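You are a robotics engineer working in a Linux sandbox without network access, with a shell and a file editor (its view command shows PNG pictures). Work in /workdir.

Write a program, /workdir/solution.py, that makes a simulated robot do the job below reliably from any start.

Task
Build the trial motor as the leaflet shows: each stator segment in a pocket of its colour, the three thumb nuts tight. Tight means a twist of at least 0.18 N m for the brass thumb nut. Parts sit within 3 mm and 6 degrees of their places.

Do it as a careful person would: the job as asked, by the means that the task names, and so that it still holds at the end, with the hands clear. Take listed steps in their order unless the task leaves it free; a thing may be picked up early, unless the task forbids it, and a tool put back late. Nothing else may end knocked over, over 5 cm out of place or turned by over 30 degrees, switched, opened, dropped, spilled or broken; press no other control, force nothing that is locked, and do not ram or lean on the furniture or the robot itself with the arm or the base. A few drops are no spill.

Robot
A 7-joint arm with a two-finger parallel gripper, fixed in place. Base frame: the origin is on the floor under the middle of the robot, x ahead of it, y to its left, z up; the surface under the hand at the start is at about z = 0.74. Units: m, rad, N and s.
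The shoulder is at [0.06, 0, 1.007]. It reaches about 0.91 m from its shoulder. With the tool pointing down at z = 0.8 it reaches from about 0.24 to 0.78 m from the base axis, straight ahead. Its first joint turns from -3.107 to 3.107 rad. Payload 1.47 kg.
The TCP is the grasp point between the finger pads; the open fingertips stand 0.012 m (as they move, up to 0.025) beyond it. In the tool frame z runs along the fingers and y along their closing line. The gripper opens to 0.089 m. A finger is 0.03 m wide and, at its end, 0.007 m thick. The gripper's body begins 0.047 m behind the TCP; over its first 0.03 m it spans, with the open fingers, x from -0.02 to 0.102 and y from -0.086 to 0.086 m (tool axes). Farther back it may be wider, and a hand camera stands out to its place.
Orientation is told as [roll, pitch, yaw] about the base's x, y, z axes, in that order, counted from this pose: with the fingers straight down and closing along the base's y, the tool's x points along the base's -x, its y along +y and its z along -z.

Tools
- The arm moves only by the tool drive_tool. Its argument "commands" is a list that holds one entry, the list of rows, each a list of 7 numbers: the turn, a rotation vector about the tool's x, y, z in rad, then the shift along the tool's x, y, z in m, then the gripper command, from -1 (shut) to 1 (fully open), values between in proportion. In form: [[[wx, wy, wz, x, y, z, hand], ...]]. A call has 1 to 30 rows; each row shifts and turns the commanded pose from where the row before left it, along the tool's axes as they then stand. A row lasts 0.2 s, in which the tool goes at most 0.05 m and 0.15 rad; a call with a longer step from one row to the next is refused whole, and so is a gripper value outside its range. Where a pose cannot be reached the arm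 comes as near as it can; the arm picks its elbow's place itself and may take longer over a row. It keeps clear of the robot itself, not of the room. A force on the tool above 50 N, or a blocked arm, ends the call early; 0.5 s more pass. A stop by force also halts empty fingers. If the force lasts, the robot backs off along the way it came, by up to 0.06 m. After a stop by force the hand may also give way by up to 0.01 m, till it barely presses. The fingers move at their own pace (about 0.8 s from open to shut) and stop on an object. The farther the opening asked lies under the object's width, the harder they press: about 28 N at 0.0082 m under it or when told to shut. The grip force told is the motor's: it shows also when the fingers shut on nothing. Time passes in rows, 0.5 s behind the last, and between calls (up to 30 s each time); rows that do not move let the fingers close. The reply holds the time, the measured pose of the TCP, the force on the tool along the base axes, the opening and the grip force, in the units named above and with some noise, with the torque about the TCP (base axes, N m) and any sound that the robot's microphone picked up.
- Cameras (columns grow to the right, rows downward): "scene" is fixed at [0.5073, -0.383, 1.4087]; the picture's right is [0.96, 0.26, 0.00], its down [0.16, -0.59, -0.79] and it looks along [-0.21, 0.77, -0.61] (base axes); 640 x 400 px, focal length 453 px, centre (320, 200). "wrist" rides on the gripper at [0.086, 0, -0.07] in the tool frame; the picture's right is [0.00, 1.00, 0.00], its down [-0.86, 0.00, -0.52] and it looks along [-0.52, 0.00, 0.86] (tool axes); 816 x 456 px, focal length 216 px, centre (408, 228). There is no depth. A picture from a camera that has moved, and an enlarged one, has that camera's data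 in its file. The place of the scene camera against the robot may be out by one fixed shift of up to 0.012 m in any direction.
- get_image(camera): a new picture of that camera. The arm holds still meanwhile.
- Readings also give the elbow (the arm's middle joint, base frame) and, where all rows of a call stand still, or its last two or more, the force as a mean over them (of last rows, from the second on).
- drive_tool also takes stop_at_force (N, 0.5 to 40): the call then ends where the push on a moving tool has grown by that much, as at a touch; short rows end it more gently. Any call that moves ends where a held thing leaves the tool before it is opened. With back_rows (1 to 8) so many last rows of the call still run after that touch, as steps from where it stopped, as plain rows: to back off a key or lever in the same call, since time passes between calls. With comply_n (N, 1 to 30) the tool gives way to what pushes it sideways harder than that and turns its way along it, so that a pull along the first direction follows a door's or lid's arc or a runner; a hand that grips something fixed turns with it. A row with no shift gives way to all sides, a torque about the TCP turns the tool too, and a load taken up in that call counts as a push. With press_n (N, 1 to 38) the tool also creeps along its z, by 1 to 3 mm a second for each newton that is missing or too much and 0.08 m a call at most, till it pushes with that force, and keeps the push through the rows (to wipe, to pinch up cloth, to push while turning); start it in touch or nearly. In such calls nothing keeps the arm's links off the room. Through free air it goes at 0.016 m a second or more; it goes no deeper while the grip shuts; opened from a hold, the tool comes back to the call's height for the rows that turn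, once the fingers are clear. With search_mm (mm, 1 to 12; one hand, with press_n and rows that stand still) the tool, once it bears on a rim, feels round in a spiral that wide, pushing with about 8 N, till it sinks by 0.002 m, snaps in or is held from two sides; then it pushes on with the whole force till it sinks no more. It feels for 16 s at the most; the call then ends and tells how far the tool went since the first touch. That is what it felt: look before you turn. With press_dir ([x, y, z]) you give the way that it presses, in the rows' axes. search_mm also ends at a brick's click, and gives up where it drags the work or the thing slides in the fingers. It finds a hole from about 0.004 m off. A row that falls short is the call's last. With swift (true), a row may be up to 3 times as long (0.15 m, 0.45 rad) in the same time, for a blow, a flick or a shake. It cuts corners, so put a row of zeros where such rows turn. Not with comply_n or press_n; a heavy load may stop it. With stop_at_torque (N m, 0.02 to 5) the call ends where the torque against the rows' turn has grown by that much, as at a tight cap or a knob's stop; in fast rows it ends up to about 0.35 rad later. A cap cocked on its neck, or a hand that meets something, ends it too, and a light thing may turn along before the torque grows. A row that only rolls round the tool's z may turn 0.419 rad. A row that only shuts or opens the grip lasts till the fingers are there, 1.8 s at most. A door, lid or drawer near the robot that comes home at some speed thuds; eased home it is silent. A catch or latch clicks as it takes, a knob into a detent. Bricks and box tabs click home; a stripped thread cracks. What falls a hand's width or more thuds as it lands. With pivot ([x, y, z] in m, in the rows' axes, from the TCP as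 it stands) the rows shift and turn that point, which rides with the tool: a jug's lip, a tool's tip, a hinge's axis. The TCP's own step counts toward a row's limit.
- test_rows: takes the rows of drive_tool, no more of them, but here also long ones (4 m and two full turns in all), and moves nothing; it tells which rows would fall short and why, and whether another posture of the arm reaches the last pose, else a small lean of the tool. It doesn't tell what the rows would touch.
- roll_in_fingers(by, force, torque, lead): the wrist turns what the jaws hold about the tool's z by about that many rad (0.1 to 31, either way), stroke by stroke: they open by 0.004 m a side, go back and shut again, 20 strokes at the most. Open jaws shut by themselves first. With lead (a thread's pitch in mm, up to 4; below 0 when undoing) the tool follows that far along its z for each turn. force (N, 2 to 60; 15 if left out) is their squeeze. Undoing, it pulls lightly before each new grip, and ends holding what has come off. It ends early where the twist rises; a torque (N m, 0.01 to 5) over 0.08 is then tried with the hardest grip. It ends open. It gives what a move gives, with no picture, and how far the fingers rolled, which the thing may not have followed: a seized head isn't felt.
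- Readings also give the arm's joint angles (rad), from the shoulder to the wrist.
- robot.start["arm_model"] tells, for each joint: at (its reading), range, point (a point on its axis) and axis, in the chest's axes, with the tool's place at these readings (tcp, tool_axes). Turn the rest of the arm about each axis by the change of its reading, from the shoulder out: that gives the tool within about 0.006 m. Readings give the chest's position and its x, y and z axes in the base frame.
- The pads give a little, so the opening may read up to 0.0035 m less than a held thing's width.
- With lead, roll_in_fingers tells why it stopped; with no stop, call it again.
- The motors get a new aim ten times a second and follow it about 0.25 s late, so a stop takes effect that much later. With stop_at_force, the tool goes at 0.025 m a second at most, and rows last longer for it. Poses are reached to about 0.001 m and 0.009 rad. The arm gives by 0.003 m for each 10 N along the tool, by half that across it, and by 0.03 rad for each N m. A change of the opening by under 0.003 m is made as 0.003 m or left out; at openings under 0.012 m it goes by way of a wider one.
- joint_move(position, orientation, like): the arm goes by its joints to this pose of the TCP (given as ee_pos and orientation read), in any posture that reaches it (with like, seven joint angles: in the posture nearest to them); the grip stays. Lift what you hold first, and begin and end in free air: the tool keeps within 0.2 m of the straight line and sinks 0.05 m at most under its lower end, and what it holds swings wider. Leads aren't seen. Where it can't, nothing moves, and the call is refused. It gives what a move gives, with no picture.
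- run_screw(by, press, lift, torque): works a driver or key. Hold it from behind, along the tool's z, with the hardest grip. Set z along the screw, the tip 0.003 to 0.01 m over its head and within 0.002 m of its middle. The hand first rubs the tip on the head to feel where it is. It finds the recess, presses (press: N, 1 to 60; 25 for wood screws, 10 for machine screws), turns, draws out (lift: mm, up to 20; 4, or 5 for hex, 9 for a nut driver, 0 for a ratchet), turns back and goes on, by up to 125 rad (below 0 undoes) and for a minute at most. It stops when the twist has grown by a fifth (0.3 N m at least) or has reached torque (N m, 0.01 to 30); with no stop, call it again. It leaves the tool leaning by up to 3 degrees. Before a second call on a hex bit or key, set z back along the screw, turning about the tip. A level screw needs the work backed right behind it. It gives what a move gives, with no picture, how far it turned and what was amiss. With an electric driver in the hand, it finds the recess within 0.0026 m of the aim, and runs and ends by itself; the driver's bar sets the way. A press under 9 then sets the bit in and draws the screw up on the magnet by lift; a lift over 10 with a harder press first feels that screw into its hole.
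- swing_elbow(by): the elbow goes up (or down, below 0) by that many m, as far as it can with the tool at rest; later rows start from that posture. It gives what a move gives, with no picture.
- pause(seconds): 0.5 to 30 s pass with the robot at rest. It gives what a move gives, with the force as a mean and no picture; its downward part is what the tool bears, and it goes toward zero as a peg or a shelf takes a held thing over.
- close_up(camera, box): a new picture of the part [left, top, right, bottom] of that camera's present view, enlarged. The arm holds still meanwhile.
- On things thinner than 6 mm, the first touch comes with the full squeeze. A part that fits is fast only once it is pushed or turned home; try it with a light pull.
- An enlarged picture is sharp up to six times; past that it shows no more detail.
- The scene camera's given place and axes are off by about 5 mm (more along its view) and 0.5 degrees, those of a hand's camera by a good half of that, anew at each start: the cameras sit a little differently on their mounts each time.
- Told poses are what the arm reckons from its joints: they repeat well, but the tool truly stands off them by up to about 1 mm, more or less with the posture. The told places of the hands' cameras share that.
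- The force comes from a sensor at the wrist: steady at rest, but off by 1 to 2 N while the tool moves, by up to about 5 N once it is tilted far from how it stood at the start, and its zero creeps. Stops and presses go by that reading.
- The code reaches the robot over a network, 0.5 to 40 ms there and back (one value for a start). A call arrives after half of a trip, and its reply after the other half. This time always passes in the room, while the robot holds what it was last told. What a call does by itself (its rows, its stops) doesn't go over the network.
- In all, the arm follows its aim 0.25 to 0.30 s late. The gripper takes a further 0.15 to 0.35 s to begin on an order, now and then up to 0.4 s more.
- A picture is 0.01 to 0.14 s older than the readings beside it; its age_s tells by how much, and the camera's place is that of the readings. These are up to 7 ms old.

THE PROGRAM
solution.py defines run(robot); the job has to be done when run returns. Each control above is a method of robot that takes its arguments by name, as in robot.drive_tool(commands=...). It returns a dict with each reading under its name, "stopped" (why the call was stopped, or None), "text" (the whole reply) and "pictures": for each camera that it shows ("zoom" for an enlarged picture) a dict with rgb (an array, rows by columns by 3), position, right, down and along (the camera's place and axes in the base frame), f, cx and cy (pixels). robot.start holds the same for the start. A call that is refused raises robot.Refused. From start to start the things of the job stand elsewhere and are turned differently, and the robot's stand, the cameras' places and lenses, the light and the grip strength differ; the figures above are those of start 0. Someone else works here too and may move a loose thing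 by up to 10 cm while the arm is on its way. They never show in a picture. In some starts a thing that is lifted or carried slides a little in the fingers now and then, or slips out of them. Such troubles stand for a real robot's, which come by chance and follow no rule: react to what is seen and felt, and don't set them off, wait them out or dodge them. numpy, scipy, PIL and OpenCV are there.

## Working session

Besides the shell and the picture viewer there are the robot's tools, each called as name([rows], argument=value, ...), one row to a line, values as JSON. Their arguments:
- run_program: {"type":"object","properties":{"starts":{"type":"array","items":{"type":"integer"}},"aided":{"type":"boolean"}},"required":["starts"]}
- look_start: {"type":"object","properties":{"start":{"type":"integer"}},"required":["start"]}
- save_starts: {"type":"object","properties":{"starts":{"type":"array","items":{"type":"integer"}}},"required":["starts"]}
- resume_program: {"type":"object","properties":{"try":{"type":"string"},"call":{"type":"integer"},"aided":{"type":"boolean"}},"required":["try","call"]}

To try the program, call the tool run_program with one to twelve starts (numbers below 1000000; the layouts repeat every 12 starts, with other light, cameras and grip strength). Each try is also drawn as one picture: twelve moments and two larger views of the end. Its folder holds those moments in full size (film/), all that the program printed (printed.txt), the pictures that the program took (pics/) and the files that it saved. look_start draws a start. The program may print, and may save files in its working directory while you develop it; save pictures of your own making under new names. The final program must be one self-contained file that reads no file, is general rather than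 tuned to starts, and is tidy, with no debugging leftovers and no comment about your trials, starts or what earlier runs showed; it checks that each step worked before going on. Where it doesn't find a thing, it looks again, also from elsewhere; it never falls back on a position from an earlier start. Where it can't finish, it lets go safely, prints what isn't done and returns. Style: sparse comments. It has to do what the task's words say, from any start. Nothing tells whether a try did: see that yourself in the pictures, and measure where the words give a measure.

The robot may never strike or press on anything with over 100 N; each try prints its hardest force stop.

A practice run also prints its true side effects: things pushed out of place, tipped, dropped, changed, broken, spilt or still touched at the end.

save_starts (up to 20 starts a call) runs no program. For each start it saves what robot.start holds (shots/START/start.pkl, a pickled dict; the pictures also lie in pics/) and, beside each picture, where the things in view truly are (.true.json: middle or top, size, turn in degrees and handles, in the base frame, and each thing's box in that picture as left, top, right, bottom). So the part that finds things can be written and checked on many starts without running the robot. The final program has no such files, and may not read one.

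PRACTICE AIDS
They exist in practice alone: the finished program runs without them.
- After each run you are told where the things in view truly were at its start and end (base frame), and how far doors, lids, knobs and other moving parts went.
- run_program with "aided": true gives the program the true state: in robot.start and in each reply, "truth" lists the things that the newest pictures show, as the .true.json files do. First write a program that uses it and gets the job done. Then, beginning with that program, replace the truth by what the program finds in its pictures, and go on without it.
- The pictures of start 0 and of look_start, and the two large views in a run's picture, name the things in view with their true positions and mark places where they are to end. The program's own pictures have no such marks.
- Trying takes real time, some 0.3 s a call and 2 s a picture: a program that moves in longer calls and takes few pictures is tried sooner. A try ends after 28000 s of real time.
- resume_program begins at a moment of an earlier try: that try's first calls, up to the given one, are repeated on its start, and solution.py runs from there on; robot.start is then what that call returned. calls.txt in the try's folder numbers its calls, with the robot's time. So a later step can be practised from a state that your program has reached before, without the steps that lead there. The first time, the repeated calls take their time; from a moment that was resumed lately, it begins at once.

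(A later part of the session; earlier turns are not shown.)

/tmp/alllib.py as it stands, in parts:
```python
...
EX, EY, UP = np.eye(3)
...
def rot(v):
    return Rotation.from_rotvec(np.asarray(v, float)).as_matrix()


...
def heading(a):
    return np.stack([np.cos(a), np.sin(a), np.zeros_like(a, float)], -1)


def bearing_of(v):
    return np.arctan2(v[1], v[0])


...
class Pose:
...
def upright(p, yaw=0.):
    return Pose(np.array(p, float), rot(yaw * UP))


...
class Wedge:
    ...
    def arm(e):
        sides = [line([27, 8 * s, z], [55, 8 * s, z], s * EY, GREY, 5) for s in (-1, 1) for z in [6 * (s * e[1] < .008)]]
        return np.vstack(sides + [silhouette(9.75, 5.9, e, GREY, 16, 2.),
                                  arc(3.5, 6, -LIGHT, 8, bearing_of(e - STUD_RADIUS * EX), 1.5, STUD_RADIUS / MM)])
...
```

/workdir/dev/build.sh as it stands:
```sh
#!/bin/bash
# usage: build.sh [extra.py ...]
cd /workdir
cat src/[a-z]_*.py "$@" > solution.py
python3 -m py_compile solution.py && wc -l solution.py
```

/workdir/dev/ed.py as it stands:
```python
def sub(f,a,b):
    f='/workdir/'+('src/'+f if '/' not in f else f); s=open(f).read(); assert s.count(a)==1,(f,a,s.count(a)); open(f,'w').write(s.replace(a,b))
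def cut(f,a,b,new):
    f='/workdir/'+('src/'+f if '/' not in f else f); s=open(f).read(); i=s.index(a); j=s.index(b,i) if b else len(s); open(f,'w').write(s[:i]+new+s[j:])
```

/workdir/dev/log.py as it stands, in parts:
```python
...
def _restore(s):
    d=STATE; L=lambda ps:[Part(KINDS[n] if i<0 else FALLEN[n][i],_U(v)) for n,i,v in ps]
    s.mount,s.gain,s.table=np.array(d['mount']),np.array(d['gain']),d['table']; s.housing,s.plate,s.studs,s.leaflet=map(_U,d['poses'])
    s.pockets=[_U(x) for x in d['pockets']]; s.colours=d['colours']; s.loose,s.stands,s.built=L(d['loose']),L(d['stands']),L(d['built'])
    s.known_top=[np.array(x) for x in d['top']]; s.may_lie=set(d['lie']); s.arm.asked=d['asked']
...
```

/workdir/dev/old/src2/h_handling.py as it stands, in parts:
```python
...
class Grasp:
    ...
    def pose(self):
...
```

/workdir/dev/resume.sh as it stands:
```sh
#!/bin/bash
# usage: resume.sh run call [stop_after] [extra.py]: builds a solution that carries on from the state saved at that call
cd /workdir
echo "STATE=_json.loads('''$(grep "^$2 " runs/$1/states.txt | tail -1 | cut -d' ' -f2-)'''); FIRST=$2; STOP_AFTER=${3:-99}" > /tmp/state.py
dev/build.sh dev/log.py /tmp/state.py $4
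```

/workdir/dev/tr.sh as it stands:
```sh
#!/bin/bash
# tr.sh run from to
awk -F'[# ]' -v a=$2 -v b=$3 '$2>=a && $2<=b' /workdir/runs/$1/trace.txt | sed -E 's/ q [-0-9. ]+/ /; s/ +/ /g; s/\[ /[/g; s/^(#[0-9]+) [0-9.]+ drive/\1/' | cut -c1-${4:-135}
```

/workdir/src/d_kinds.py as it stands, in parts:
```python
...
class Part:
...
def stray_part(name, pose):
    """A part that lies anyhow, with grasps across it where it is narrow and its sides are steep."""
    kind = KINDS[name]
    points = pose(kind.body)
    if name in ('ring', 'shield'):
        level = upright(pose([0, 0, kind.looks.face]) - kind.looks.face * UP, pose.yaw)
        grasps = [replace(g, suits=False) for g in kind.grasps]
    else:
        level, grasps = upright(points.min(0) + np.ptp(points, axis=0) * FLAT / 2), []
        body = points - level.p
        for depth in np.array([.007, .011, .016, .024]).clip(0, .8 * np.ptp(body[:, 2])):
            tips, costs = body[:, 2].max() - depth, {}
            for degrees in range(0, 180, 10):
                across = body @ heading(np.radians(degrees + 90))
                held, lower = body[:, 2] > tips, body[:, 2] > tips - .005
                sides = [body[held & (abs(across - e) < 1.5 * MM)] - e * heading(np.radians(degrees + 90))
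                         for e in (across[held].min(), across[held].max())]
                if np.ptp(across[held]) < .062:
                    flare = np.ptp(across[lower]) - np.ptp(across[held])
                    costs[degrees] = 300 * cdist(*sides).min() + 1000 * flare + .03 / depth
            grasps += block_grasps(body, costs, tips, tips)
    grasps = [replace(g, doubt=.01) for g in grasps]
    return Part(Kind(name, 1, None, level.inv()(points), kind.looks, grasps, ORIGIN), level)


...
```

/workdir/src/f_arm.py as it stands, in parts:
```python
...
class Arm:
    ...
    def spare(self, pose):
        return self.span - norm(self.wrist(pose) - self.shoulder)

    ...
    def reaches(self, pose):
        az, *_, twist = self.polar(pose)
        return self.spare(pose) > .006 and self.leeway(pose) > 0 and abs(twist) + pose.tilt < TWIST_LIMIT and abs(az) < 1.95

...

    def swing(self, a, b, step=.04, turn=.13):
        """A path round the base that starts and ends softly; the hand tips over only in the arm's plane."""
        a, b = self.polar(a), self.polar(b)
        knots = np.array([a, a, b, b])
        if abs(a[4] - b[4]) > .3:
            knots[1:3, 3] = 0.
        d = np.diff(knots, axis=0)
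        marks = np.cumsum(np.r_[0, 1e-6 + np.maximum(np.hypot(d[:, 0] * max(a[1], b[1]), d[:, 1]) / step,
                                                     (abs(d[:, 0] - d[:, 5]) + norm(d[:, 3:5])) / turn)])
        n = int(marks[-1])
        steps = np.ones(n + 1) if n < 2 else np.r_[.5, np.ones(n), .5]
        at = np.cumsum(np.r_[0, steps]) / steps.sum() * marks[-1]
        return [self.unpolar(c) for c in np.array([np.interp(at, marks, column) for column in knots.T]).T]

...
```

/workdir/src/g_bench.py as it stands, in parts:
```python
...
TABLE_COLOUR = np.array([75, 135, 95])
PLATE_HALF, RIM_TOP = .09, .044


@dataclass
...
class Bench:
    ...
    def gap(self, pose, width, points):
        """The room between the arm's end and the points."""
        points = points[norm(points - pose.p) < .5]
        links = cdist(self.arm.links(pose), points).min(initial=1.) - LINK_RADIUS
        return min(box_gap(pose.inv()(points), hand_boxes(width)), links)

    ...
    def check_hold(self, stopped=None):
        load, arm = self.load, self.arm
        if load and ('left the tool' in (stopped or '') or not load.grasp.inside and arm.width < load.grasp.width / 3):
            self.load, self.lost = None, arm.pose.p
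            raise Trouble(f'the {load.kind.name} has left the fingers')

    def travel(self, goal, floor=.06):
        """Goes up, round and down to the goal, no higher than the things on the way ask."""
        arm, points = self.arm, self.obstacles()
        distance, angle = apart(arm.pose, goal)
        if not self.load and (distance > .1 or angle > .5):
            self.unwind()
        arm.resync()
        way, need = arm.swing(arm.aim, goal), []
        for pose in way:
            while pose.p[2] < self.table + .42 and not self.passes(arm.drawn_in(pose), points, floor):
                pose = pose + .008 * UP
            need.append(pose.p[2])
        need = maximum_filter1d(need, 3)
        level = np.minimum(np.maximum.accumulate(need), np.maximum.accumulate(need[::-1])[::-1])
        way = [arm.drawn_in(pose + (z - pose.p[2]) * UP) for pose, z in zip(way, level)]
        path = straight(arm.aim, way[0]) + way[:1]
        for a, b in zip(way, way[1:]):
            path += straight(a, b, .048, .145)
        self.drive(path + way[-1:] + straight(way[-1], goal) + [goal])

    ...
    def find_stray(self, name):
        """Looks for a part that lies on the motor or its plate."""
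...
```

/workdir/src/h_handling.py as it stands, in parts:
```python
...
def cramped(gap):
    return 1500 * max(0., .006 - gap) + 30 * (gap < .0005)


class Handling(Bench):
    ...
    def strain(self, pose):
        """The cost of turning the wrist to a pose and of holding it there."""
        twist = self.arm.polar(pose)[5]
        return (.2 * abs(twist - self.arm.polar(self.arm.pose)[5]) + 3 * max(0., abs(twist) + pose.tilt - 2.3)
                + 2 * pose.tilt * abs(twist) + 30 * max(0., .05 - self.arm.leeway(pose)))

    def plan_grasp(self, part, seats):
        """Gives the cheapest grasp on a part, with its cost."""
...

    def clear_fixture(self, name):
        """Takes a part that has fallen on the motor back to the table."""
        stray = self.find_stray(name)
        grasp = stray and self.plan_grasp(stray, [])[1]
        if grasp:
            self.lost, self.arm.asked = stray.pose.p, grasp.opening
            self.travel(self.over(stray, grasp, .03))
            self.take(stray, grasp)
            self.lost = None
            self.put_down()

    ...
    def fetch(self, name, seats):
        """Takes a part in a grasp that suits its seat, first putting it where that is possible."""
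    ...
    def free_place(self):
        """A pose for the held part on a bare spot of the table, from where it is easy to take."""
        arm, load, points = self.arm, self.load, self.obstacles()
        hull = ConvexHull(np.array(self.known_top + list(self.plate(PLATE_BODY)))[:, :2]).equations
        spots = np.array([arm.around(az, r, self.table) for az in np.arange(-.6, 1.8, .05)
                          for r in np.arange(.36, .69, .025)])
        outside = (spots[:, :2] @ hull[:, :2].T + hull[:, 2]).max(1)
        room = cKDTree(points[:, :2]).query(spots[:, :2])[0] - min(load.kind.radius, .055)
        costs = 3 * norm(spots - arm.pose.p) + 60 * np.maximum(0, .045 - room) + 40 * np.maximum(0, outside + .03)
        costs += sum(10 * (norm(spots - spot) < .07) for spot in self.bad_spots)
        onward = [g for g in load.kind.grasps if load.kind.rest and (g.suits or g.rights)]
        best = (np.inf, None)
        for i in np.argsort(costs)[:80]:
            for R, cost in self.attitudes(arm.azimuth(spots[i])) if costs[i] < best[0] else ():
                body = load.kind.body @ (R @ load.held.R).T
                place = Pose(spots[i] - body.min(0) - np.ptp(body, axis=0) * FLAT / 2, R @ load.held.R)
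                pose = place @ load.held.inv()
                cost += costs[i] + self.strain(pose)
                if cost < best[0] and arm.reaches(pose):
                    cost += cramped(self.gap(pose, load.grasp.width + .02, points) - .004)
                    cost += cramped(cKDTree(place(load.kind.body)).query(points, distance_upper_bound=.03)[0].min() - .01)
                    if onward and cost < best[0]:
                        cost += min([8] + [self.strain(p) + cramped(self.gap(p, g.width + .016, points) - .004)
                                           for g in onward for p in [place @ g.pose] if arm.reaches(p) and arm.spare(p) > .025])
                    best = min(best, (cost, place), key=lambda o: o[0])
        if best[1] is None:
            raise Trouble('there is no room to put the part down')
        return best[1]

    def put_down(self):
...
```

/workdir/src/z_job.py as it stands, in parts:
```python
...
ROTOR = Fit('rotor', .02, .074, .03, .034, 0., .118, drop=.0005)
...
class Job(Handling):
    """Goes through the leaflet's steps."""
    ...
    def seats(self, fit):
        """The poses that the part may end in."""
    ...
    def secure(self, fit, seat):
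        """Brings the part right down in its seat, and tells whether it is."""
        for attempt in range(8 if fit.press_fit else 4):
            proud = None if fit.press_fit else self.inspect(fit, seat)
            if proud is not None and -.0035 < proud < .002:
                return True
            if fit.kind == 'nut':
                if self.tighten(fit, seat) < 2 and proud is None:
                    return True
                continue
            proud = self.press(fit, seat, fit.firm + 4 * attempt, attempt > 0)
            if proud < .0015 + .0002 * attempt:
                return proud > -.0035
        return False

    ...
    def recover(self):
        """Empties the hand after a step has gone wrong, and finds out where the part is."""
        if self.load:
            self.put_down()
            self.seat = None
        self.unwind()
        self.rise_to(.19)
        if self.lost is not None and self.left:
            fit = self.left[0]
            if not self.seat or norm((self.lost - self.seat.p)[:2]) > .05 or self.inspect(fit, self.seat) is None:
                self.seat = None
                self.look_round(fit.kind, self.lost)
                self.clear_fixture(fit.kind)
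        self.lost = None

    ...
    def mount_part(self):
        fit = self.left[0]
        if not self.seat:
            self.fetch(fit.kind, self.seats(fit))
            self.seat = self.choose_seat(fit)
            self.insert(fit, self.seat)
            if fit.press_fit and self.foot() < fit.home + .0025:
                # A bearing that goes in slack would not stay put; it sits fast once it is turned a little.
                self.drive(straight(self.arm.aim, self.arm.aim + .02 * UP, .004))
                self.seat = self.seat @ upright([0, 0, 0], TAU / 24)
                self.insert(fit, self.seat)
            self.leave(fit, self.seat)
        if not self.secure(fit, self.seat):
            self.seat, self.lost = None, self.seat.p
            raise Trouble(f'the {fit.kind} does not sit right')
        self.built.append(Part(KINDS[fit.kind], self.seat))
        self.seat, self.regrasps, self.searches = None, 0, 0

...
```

```bash
cd /workdir && cat > dev/e1.py <<'E'
from ed import *
sub('z_job.py',"""            if proud < .0015 + .0002 * attempt:
                return proud > -.0035
""","""            if proud < -.0035 or proud > .005 and not fit.press_fit:
                return False
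            if proud < .0015 + .0002 * attempt:
                return True
""")
sub('z_job.py',"self.clear_fixture(fit.kind)","self.clear_fixture(fit.kind, self.seats(fit))")
sub('z_job.py','''"""Empties the hand after a step has gone wrong, and finds out where the part is."""''','''"""Puts down what the hand holds after a step has gone wrong, or finds out where the part is."""''')
sub('z_job.py',"""            self.fetch(fit.kind, self.seats(fit))
""","""            if not self.load:
                self.fetch(fit.kind, self.seats(fit))
""")
sub('h_handling.py','''    def clear_fixture(self, name):
        """Takes a part that has fallen on the motor back to the table."""
        stray = self.find_stray(name)
        grasp = stray and self.plan_grasp(stray, [])[1]
''','''    def clear_fixture(self, name, seats=()):
        """Takes up a part that has fallen on the motor, and puts it on the table unless the hold suits one of the seats."""
        stray = self.find_stray(name)
        grasp = stray and self.plan_grasp(stray, seats)[1]
''')
sub('h_handling.py','''            self.lost = None
            self.put_down()
''','''            self.lost = None
            if not grasp.suits:
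                self.put_down()
''')
sub('d_kinds.py','''    points = pose(kind.body)
    if name in ('ring', 'shield'):
''','''    points = pose(kind.body)
    if name == 'rotor' and pose.R[2, 2] > .94:
        return Part(kind, upright(pose(.1 * UP) - .1 * UP))
    if name in ('ring', 'shield'):
''')
sub('f_arm.py',"def swing(self, a, b, step=.04, turn=.13):","def swing(self, a, b, step, turn=.13):")
sub('g_bench.py',"arm.swing(arm.aim, goal), []","arm.swing(arm.aim, goal, CARRYING_STEP if self.load else FREE_STEP), []")
sub('g_bench.py',"PLATE_HALF, RIM_TOP = .09, .044\n","PLATE_HALF, RIM_TOP = .09, .044\nFREE_STEP, CARRYING_STEP = .04, .02\n")
sub('h_handling.py','''                        cost += min([8] + [self.strain(p) + cramped(self.gap(p, g.width + .016, points) - .004)
                                           for g in onward for p in [place @ g.pose] if arm.reaches(p) and arm.spare(p) > .025])
''','''                        cost += min([8] + [self.strain(p) + cramped(self.gap(p, g.width + .016, points) - .004)
                                           for g in onward for p in [place @ g.pose]
                                           if arm.reaches(p) and arm.spare(p) > .025])
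''')
sub('h_handling.py','''        """Takes up a part that has fallen on the motor, and puts it on the table unless the hold suits one of the seats."""''','''        """Takes up a part that has fallen on the motor, and puts it on the table unless the hold suits a seat."""''')
E
cd dev && python3 e1.py && cd .. && cat > dev/x3.py <<'E'

_b0=Job.build
def _b(s):
    _restore(s); s.seat=s.seats(ROTOR)[0]
    s.before=None
    _b0(s)
E
sed -n 1,5p dev/x2.py; dev/resume.sh 068_start1074 298 12
```

```text
def _tr(s,tag):
    s.robot.close_up(camera='wrist',box=[200,100,616,400])
    _p('TR',tag,'; '.join('%s %s t%s y%s'%(t['name'][-6:],np.array(t['centre'])*1e3,t['tilt'],t['yaw']) for t in s.robot.truth if any(k in t['name'] for k in('rotor','shield','ring')) and norm((np.array(t['centre'])-s.housing.p)[:2])<.1))
_turn=Job.turn
def _t2(s,*a,**k):
2114 solution.py
```

```bash
cd /workdir && cat > dev/x3.py <<'E'

_ins=Job.insert; _N=[0]
def _i(s,fit,seat):
    if fit.kind=='rotor' and _N[0]<2:
        _N[0]+=1
        return _ins(s,replace(fit,caught=.05),seat+.004*heading(np.array(2.*_N[0])))
    return _ins(s,fit,seat)
Job.insert=_i
E
dev/resume.sh 068_start1074 298 11 dev/x3.py
```

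```text
2122 solution.py
```

resume_program(try="068_start1074", call=298)

```text
start 1074: the program ran to its end; ended at 824 s after 150 calls; force stops 0; side effects: none; picture: runs/069_start1074/film.png
truly, at the start (base frame, m): trial motor housing middle [0.378, 0.449, 0.794], turned -45.0 degrees; red stator segment middle [0.221, 0.427, 0.762], turned -35.0 degrees; yellow stator segment middle [0.294, 0.251, 0.762], turned -129.0 degrees; blue stator segment middle [0.015, 0.661, 0.762], turned -30.0 degrees; red stator segment middle [0.333, 0.675, 0.762], turned 76.0 degrees; yellow stator segment middle [0.175, 0.39, 0.762], turned -96.0 degrees; blue stator segment middle [0.445, 0.589, 0.762], turned 31.0 degrees; red stator segment middle [0.16, 0.811, 0.762], turned 131.0 degrees; yellow stator segment middle [0.258, 0.725, 0.762], turned 5.0 degrees; blue stator segment middle [0.484, 0.542, 0.762], turned -9.0 degrees; motor bearing middle [0.281, 0.346, 0.748], turned -173.0 degrees; motor bearing middle [0.16, 0.53, 0.748], turned 113.0 degrees; magnet rotor middle [0.788, 0.199, 0.764], turned -119.0 degrees; terminal ring middle [0.431, 0.208, 0.749], turned -177.0 degrees; three-armed end shield middle [0.573, 0.37, 0.749], turned -73.0 degrees; white spacer middle [0.724, 0.355, 0.748], turned -71.0 degrees
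truly, at the end (base frame, m): trial motor housing middle [0.378, 0.449, 0.794], turned -45.0 degrees; red stator segment middle [0.408, 0.478, 0.792], turned -45.0 degrees; yellow stator segment middle [0.382, 0.49, 0.792], turned -5.0 degrees; blue stator segment middle [0.419, 0.453, 0.792], turned -85.0 degrees; red stator segment middle [0.338, 0.46, 0.792], turned 75.0 degrees; yellow stator segment middle [0.412, 0.426, 0.792], turned -125.0 degrees; blue stator segment middle [0.355, 0.483, 0.792], turned 35.0 degrees; red stator segment middle [0.389, 0.409, 0.792], turned -165.0 degrees; yellow stator segment middle [0.341, 0.431, 0.792], turned 115.0 degrees; blue stator segment middle [0.36, 0.411, 0.792], turned 155.0 degrees; motor bearing middle [0.16, 0.53, 0.748], turned 113.0 degrees; magnet rotor middle [0.379, 0.449, 0.819], turned -20.0 degrees; terminal ring middle [0.431, 0.208, 0.749], turned -177.0 degrees; three-armed end shield middle [0.573, 0.37, 0.749], turned -73.0 degrees; white spacer middle [0.724, 0.355, 0.748], turned -71.0 degrees; white spacer middle [0.818, 0.311, 0.748], turned -91.0 degrees
Trying again, as the rotor does not sit right.
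```

```bash
cd /workdir && cut -c1-170 runs/069_start1074/log.txt | head -60
```

```text
#304 ---- rotor
#306 t535 notice rot/0/87(788,198) spa100(818,309) | 10
#306 t535 approach rot/0/87(788,198) lean 0.35 tw 0.8 cost 0.7 open 64 suits 0 rights () 
#312 t547 take w47.3 F[ 0.4  0.3 -4.5] q[-0.2 -0.2  1. ]
#319 t568 put_down rot/0/100(175,395) q[ 0.3  0.3 -0.2]
#321 t571 notice  | 10
#323 t576 notice bea100(160,528) | 9
#326 t583 notice bea97(160,528) | 9
   joint_move #328 [ 1.3 -0.2  0.1  2.1  0.   1.3  1.7]
   joint_move #344 [-0.2 -0.1 -0.   2.   0.   1.3  1.6]
#346 t610 take_stock 9 shi79(564,377) rin100(441,213) rot/0/85(175,396) bea100(160,528) nut83(499,63) nut83(550,97) nut87(643,184) spa100(672,111) spa100(724,353) sta91(6
   joint_move #350 [ 1.2 -0.3  0.   2.1  0.   1.3 -0. ]
#352 t632 notice rot/0/65(175,395) | 9
#352 t632 approach rot/0/65(175,395) lean 0.52 tw -0.0 cost 0.0 open 28 suits 1 rights () 
#358 t645 take w11.5 F[ 0.2  0.5 -3.2] q[ 0.1 -0.   0. ]
#360 t651 measure_load  0.00>0.63 d[12.8 -0.5 29. ] r[ 0.1 23.   0.6] w11.5 
#362 t654 measure_load  0.61>0.61 d[-0.6  0.5 -0. ] r[-0.  -0.  -0.2] w11.5 
#365 t661 foot 45.4 F[-0.3  0.5 -1.3]
   joint_move #369 [ 0.9  0.1  0.1  1.7 -0.   1.3  0.4]
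#371 t674 inspect rotor 0.12 high None 
#377 t686 press proud -6.1 rotor 14N
#379 t691 notice shi71(563,377) rin100(441,212) | 9
#382 t699 notice bea100(161,528) | 9
   fit area 532 start [389.3 442.3 830.4] tilt 34
#389 t708 find_stray [386.8 438.4 761.5] size [ 65.9  67.4 104. ] 
#396 t724 take w11.5 F[ 0.1  0.3 -4.6] q[-0.2  0.1  1.7]
#403 t741 put_down rot/-1/100(258,600) q[-0.1  0.   1.8]
#403 ---- rotor
#405 t743 notice rot/0/84(286,579) bea97(160,528) | 10
#407 t746 notice rot/0/84(286,579) | 10
#407 t746 approach rot/0/84(286,579) lean 0.00 tw 1.9 cost 0.0 open 64 suits 0 rights () 
#415 t759 take w47.3 F[-0.1  0.5 -4.3] q[-0.1  0.   1.9]
#422 t774 put_down rot/0/100(104,631) q[ 0.1 -0.1  1.7]
#424 t776 notice rot/0/78(106,632) bea94(160,528) | 10
#424 t776 approach rot/0/78(106,632) lean 0.52 tw 1.5 cost 0.0 open 28 suits 1 rights () 
#430 t789 take w11.5 F[ 0.2  1.  -4. ] q[0.3 0.3 1.2]
#432 t795 measure_load  0.00>0.68 d[12.   1.4 20.8] r[-0.2 17.3 -2.2] w11.5 
#434 t799 measure_load  0.71>0.71 d[ 0.3  0.4 -0.1] r[-0.  -0.  -0.1] w11.5 
#437 t807 foot 27.9 F[ 2.4  2.7 -3.3]
#441 t813 inspect rotor 0.96 high -2.3 
   joint_move #443 [ 1.   0.1 -0.   1.7  0.   1.3  0. ]
#448 ---- ring
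cpu 22
```

```bash
cd /workdir && ls runs/069_start1074/pics | grep -v json | tr '\n' ' ' | cut -c1-900; echo; grep close_up runs/069_start1074/calls.txt | awk '{print $1}' | tail -24 | tr '\n' ' '; dev/tr.sh 069_start1074 361 378 | cut -c1-140
```

```text
337_zoom.png 342_zoom.png 344_zoom.png 346_zoom.png 362_zoom.png 364_zoom.png 367_zoom.png 372_zoom.png 374_zoom.png 376_zoom.png 378_zoom.png 380_zoom.png 382_zoom.png 384_zoom.png 388_zoom.png 395_zoom.png 403_zoom.png 405_zoom.png 415_zoom.png 423_zoom.png 427_zoom.png 432_zoom.png 434_zoom.png 451_zoom.png 453_zoom.png 470_zoom.png 479_zoom.png 481_zoom.png 488_zoom.png 494_zoom.png 496_zoom.png 

330 332 334 336 338 340 342 346 352 360 362 371 379 382 387 389 405 407 424 432 434 441 446 448 #361 8 [370.4 447.1 933.3] [1. 37.5 -149.4] F [0. 0.5 -3.9] T [-12. 9. -3.] w11.5 g27 
#363 2 [369.6 448.5 924.2] [0.1 37.5 -149.4] F [-0.1 0.2 -4.1] T [-10. 9. -2.] w11.5 g28 
#364 2 [370. 448.9 925.8] [0.5 37.8 -149.6] F [0.2 0.1 -4.3] T [-7. 12. 1.] w11.5 g28 
#365 25 [371. 448.9 888.7] [0.4 37.7 -149.6] F [-0.3 0.5 -1.3] T [-7. 18. -2.] w11.5 g28 stopped in row 18: the force on the tool chang
#366 1 [371.3 448.6 888.8] [0.4 37.7 -149.7] F [0.6 -0.8 0.7] T [-8. 8. -3.] w34.9 g1 
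#367 5 [370.8 449.7 958.7] [0.7 37.6 -149.6] F [-0.2 0.1 0.8] T [-7. 6. -2.] w34.4 g0 
#368 5 [370.5 449.7 1029.1] [0.7 37.6 -149.6] F [-0.2 0.3 0.8] T [-10. 6. -3.] w34.4 g0 
#369 671.0 joint 0 [355.6 427.6 1029.1] [-0.2 0.2 -149.9] F [0.3 0.1 0.6] T [-1. 5. 0.] w34.4 g0 
#370 10 [377.8 448.3 967.6] [0. -0.4 -125.4] F [0.3 0.1 0.5] T [-2. 4. 0.] w34.4 g0 
#372 1 [377.8 448.2 967.6] [0. -0.4 -125.4] F [0.2 0.2 0.8] T [-3. 4. 0.] w0.0 g19 
#373 6 [377.7 447. 961.3] [-0.2 0.3 -120. ] F [0.1 0.5 0.7] T [-8. 1. 0.] w0.0 g20 
#374 2 [377.8 448.4 960.1] [0.4 -0.1 -120. ] F [0.2 0. 0.6] T [0. 2. 0.] w0.0 g20 
#375 2 [378.6 448.3 961.3] [-0.1 -0.2 -120. ] F [0.3 0.2 0.5] T [-3. 3. 0.] w0.0 g20 
#376 26 [378.6 448.5 895.8] [-0.1 -0.2 -120. ] F [0.2 0.3 0.5] T [-4. 4. 0.] w0.0 g20 
#377 4 [378.4 447.5 956.4] [-0.1 -0.1 -120. ] F [0. 0. 0.5] T [0. 1. 0.] w0.0 g20 
#378 18 [418.1 419.2 938.7] [-0.1 0.1 -35.3] F [0.2 0.4 0.5] T [-6. 3. 0.] w88.8 g0 
```

```bash
cd /workdir && ls runs/069_start1074/pics/*.png | awk -F/ '{print $4}' | tr '\n' ' ' | cut -c1-100; python3 - <<'E'
import cv2,numpy as np,glob
fs=sorted(glob.glob('/workdir/runs/069_start1074/pics/*.png'))
cl=[int(l.split()[0]) for l in open('/workdir/runs/069_start1074/calls.txt') if 'close_up' in l and int(l.split()[0])>298]
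m=dict(zip(cl,fs)); print(len(cl),len(fs))
ims=[cv2.resize(cv2.imread(m[c]),(612,342)) for c in (362,371,387,389)]
cv2.imwrite('/workdir/v/a.png',np.vstack([np.hstack(ims[:2]),np.hstack(ims[2:])]))
E
```

```text
337_zoom.png 342_zoom.png 344_zoom.png 346_zoom.png 362_zoom.png 364_zoom.png 367_zoom.png 372_zoom.
30 31
```

View /workdir/v/a.png

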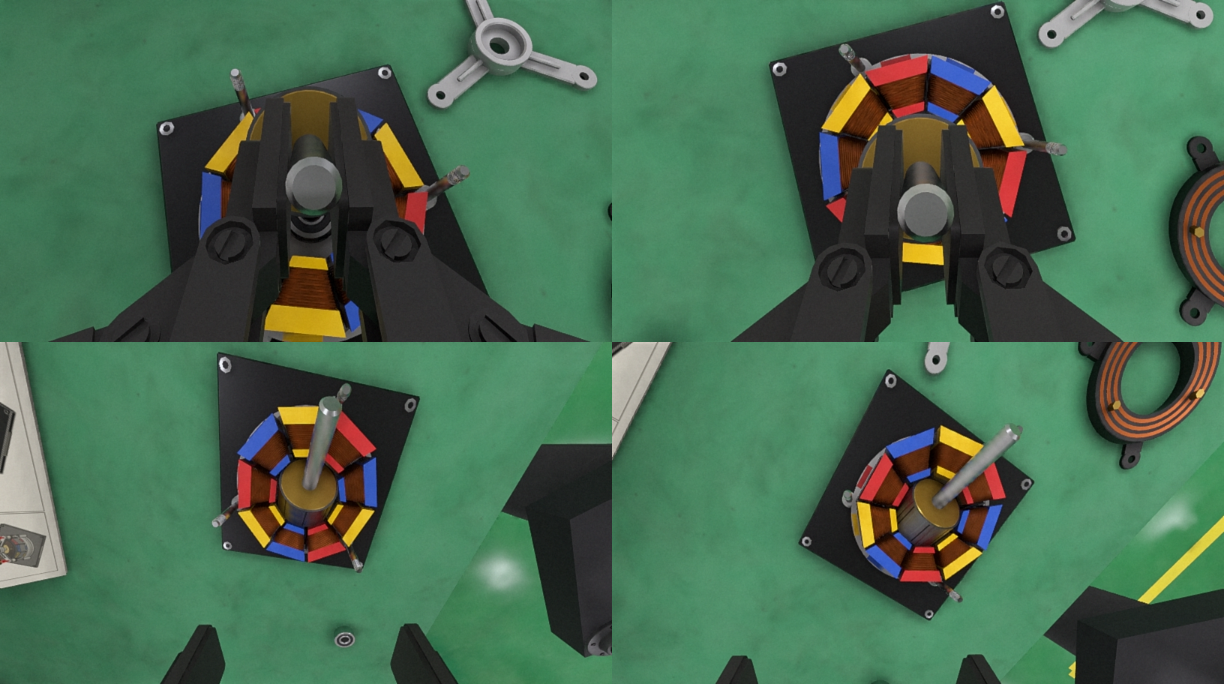

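```bash
cd /workdir && cat > dev/e1.py <<'E'
from ed import *
sub('d_kinds.py','''    if name == 'rotor' and pose.R[2, 2] > .94:
        return Part(kind, upright(pose(.1 * UP) - .1 * UP))
''','''    if name == 'rotor' and pose.R[2, 2] > .75:
        leaning = Pose(pose.p, rot(bearing_of(pose.R[:, 2]) * UP) @ rot(pose.tilt * EY))
        return Part(replace(kind, grasps=[g for g in kind.grasps if abs(g.pose.R[0, 1]) < .01]), leaning)
''')
sub('d_kinds.py','''"""A part that lies anyhow, with grasps across it where it is narrow and its sides are steep."""''','''"""A part that lies anyhow, with grasps where it is narrow and its sides are steep; a leaning rotor's are on its shaft."""''')
sub('d_kinds.py','''with grasps where it is narrow and its sides are steep; a leaning rotor's are on its shaft.''','''with grasps where it is narrow and steep; a leaning rotor's are on its shaft.''')
E
cd dev && python3 e1.py && cd .. && dev/resume.sh 068_start1074 298 11 dev/x3.py
```

```text
2123 solution.py
```

resume_program(try="068_start1074", call=298)

```text
start 1074: the program ran to its end; ended at 644 s after 66 calls; force stops 0; side effects: none; picture: runs/070_start1074/film.png
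truly, at the start (base frame, m): trial motor housing middle [0.378, 0.449, 0.794], turned -45.0 degrees; red stator segment middle [0.221, 0.427, 0.762], turned -35.0 degrees; yellow stator segment middle [0.294, 0.251, 0.762], turned -129.0 degrees; blue stator segment middle [0.015, 0.661, 0.762], turned -30.0 degrees; red stator segment middle [0.333, 0.675, 0.762], turned 76.0 degrees; yellow stator segment middle [0.175, 0.39, 0.762], turned -96.0 degrees; blue stator segment middle [0.445, 0.589, 0.762], turned 31.0 degrees; red stator segment middle [0.16, 0.811, 0.762], turned 131.0 degrees; yellow stator segment middle [0.258, 0.725, 0.762], turned 5.0 degrees; blue stator segment middle [0.484, 0.542, 0.762], turned -9.0 degrees; motor bearing middle [0.281, 0.346, 0.748], turned -173.0 degrees; motor bearing middle [0.16, 0.53, 0.748], turned 113.0 degrees; magnet rotor middle [0.788, 0.199, 0.764], turned -119.0 degrees; terminal ring middle [0.431, 0.208, 0.749], turned -177.0 degrees; three-armed end shield middle [0.573, 0.37, 0.749], turned -73.0 degrees; white spacer middle [0.724, 0.355, 0.748], turned -71.0 degrees
truly, at the end (base frame, m): trial motor housing middle [0.378, 0.449, 0.794], turned -45.0 degrees; red stator segment middle [0.407, 0.478, 0.792], turned -44.0 degrees; yellow stator segment middle [0.382, 0.49, 0.792], turned -5.0 degrees; blue stator segment middle [0.419, 0.453, 0.792], turned -85.0 degrees; red stator segment middle [0.338, 0.46, 0.792], turned 75.0 degrees; yellow stator segment middle [0.412, 0.425, 0.792], turned -125.0 degrees; blue stator segment middle [0.355, 0.483, 0.792], turned 35.0 degrees; red stator segment middle [0.389, 0.409, 0.792], turned -166.0 degrees; yellow stator segment middle [0.341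, 0.432, 0.792], turned 115.0 degrees; blue stator segment middle [0.361, 0.413, 0.792], turned 155.0 degrees; motor bearing middle [0.16, 0.53, 0.748], turned 113.0 degrees; magnet rotor middle [0.378, 0.449, 0.819], turned -139.0 degrees; terminal ring middle [0.431, 0.208, 0.749], turned -177.0 degrees; three-armed end shield middle [0.573, 0.37, 0.749], turned -73.0 degrees; white spacer middle [0.673, 0.113, 0.748], turned -10.0 degrees; brass thumb nut middle [0.551, 0.099, 0.748], turned 129.0 degrees
```

```bash
cd /workdir && cut -c1-170 runs/070_start1074/log.txt | grep -v "notice\|joint_move" | head -60
```

```text
#308 ---- rotor
#310 t538 approach rot/0/88(788,198) lean 0.35 tw 0.8 cost 0.7 open 64 suits 0 rights () 
#315 t549 take w47.3 F[ 0.3  0.2 -4.5] q[-0.2 -0.2  1. ]
#324 t573 put_down rot/0/100(175,395) q[ 0.3  0.2 -0.2]
#326 t575 approach rot/0/66(175,395) lean 0.52 tw -0.0 cost 0.0 open 28 suits 1 rights () 
#331 t587 take w11.5 F[ 0.3 -0.3 -4.1] q[ 0.3 -0.2  0.1]
#333 t593 measure_load  0.00>0.62 d[12.1  0.2 28.5] r[-0.  22.8  0. ] w11.5 
#335 t596 measure_load  0.59>0.63 d[-0.3 -0.2 -0. ] r[ 0. -0.  0.] w11.5 
#340 t606 foot 29.4 F[ 0.9  0.  -2.3]
#346 t618 inspect rotor 0.16 high None 
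#354 t630 push left 5.0 w0.0
#357 t634 press proud 0.1 rotor 14N
#364 ---- ring
cpu 5
```

```bash
cd /workdir && cat > dev/x3.py <<'E'

_ins=Job.insert; _N=[0]
def _i(s,fit,seat):
    if fit.kind=='rotor' and _N[0]<3:
        _N[0]+=1
        return _ins(s,replace(fit,caught=.07,home=.046),seat+(.004*heading(np.array(2.*_N[0]))+.026*UP))
    return _ins(s,fit,seat)
Job.insert=_i
E
dev/resume.sh 068_start1074 298 11 dev/x3.py
```

```text
2123 solution.py
```

resume_program(try="068_start1074", call=298)

```text
start 1074: the program ran to its end; ended at 671 s after 72 calls; force stops 0; side effects: none; picture: runs/071_start1074/film.png
truly, at the start (base frame, m): trial motor housing middle [0.378, 0.449, 0.794], turned -45.0 degrees; red stator segment middle [0.221, 0.427, 0.762], turned -35.0 degrees; yellow stator segment middle [0.294, 0.251, 0.762], turned -129.0 degrees; blue stator segment middle [0.015, 0.661, 0.762], turned -30.0 degrees; red stator segment middle [0.333, 0.675, 0.762], turned 76.0 degrees; yellow stator segment middle [0.175, 0.39, 0.762], turned -96.0 degrees; blue stator segment middle [0.445, 0.589, 0.762], turned 31.0 degrees; red stator segment middle [0.16, 0.811, 0.762], turned 131.0 degrees; yellow stator segment middle [0.258, 0.725, 0.762], turned 5.0 degrees; blue stator segment middle [0.484, 0.542, 0.762], turned -9.0 degrees; motor bearing middle [0.281, 0.346, 0.748], turned -173.0 degrees; motor bearing middle [0.16, 0.53, 0.748], turned 113.0 degrees; magnet rotor middle [0.788, 0.199, 0.764], turned -119.0 degrees; terminal ring middle [0.431, 0.208, 0.749], turned -177.0 degrees; three-armed end shield middle [0.573, 0.37, 0.749], turned -73.0 degrees; white spacer middle [0.724, 0.355, 0.748], turned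 -71.0 degrees
truly, at the end (base frame, m): trial motor housing middle [0.378, 0.449, 0.794], turned -45.0 degrees; red stator segment middle [0.407, 0.477, 0.792], turned -45.0 degrees; yellow stator segment middle [0.382, 0.49, 0.792], turned -5.0 degrees; blue stator segment middle [0.418, 0.453, 0.792], turned -85.0 degrees; red stator segment middle [0.338, 0.46, 0.792], turned 75.0 degrees; yellow stator segment middle [0.413, 0.426, 0.792], turned -125.0 degrees; blue stator segment middle [0.355, 0.483, 0.792], turned 35.0 degrees; red stator segment middle [0.389, 0.409, 0.792], turned -165.0 degrees; yellow stator segment middle [0.341, 0.431, 0.792], turned 115.0 degrees; blue stator segment middle [0.36, 0.412, 0.792], turned 155.0 degrees; motor bearing middle [0.16, 0.53, 0.748], turned 113.0 degrees; magnet rotor middle [0.378, 0.449, 0.819], turned -106.0 degrees; terminal ring middle [0.431, 0.208, 0.749], turned -177.0 degrees; three-armed end shield middle [0.573, 0.37, 0.749], turned -73.0 degrees; white spacer middle [0.673, 0.113, 0.748], turned -10.0 degrees; brass thumb nut middle [0.551, 0.099, 0.748], turned 129.0 degrees
Trying again, as the rotor does not sit right.
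```

```bash
cd /workdir && cut -c1-170 runs/071_start1074/log.txt | grep -v "notice\|joint_move" | head -60
```

```text
#302 ---- rotor
#304 t533 approach rot/0/76(789,195) lean 0.35 tw 0.8 cost 0.7 open 64 suits 0 rights () 
#312 t546 take w47.3 F[ 0.5  0.2 -4.4] q[-0.2 -0.2  1. ]
#318 t567 put_down rot/0/100(175,395) q[ 0.2  0.1 -0.1]
#320 t570 approach rot/0/65(173,394) lean 0.52 tw -0.0 cost 0.0 open 28 suits 1 rights () 
#326 t582 take w11.5 F[ 0.5  0.2 -4. ] q[ 0.2 -0.1  0.1]
#328 t587 measure_load  0.00>0.66 d[13.9  1.1 18.6] r[-0.1 18.2 -1.6] w11.5 
#330 t591 measure_load  0.75>0.75 d[ 0.1 -0.1 -0.1] r[0.  0.  0.6] w11.5 
#332 t596 foot 53.9 F[ 0.1  0.9 -2.3]
#336 t602 inspect rotor 0.18 high None 
#341 t613 press proud -5.9 rotor 14N
   fit area 696 start [383.6 442.3 834.4] tilt 15
#353 t637 find_stray [374.9 455.  775.3] size [ 47.8  47.8 118. ] 
#358 t654 take w11.5 F[ 0.2  0.4 -4.5] q[-0.2  0.3 -1.2]
#358 ---- rotor
#360 t657 measure_load  0.91>0.98 d[-1.  -0.1 -0.1] r[-0. -0.  0.] w11.5 
#362 t661 foot 45.0 F[ 1.3  1.  -3.9]
#365 t664 inspect rotor 0.90 high -1.6 
#370 ---- ring
cpu 7
```

```bash
cd /workdir && cp -r src dev/old/src16 && dev/build.sh dev/log.py
```

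```text
2114 solution.py
```

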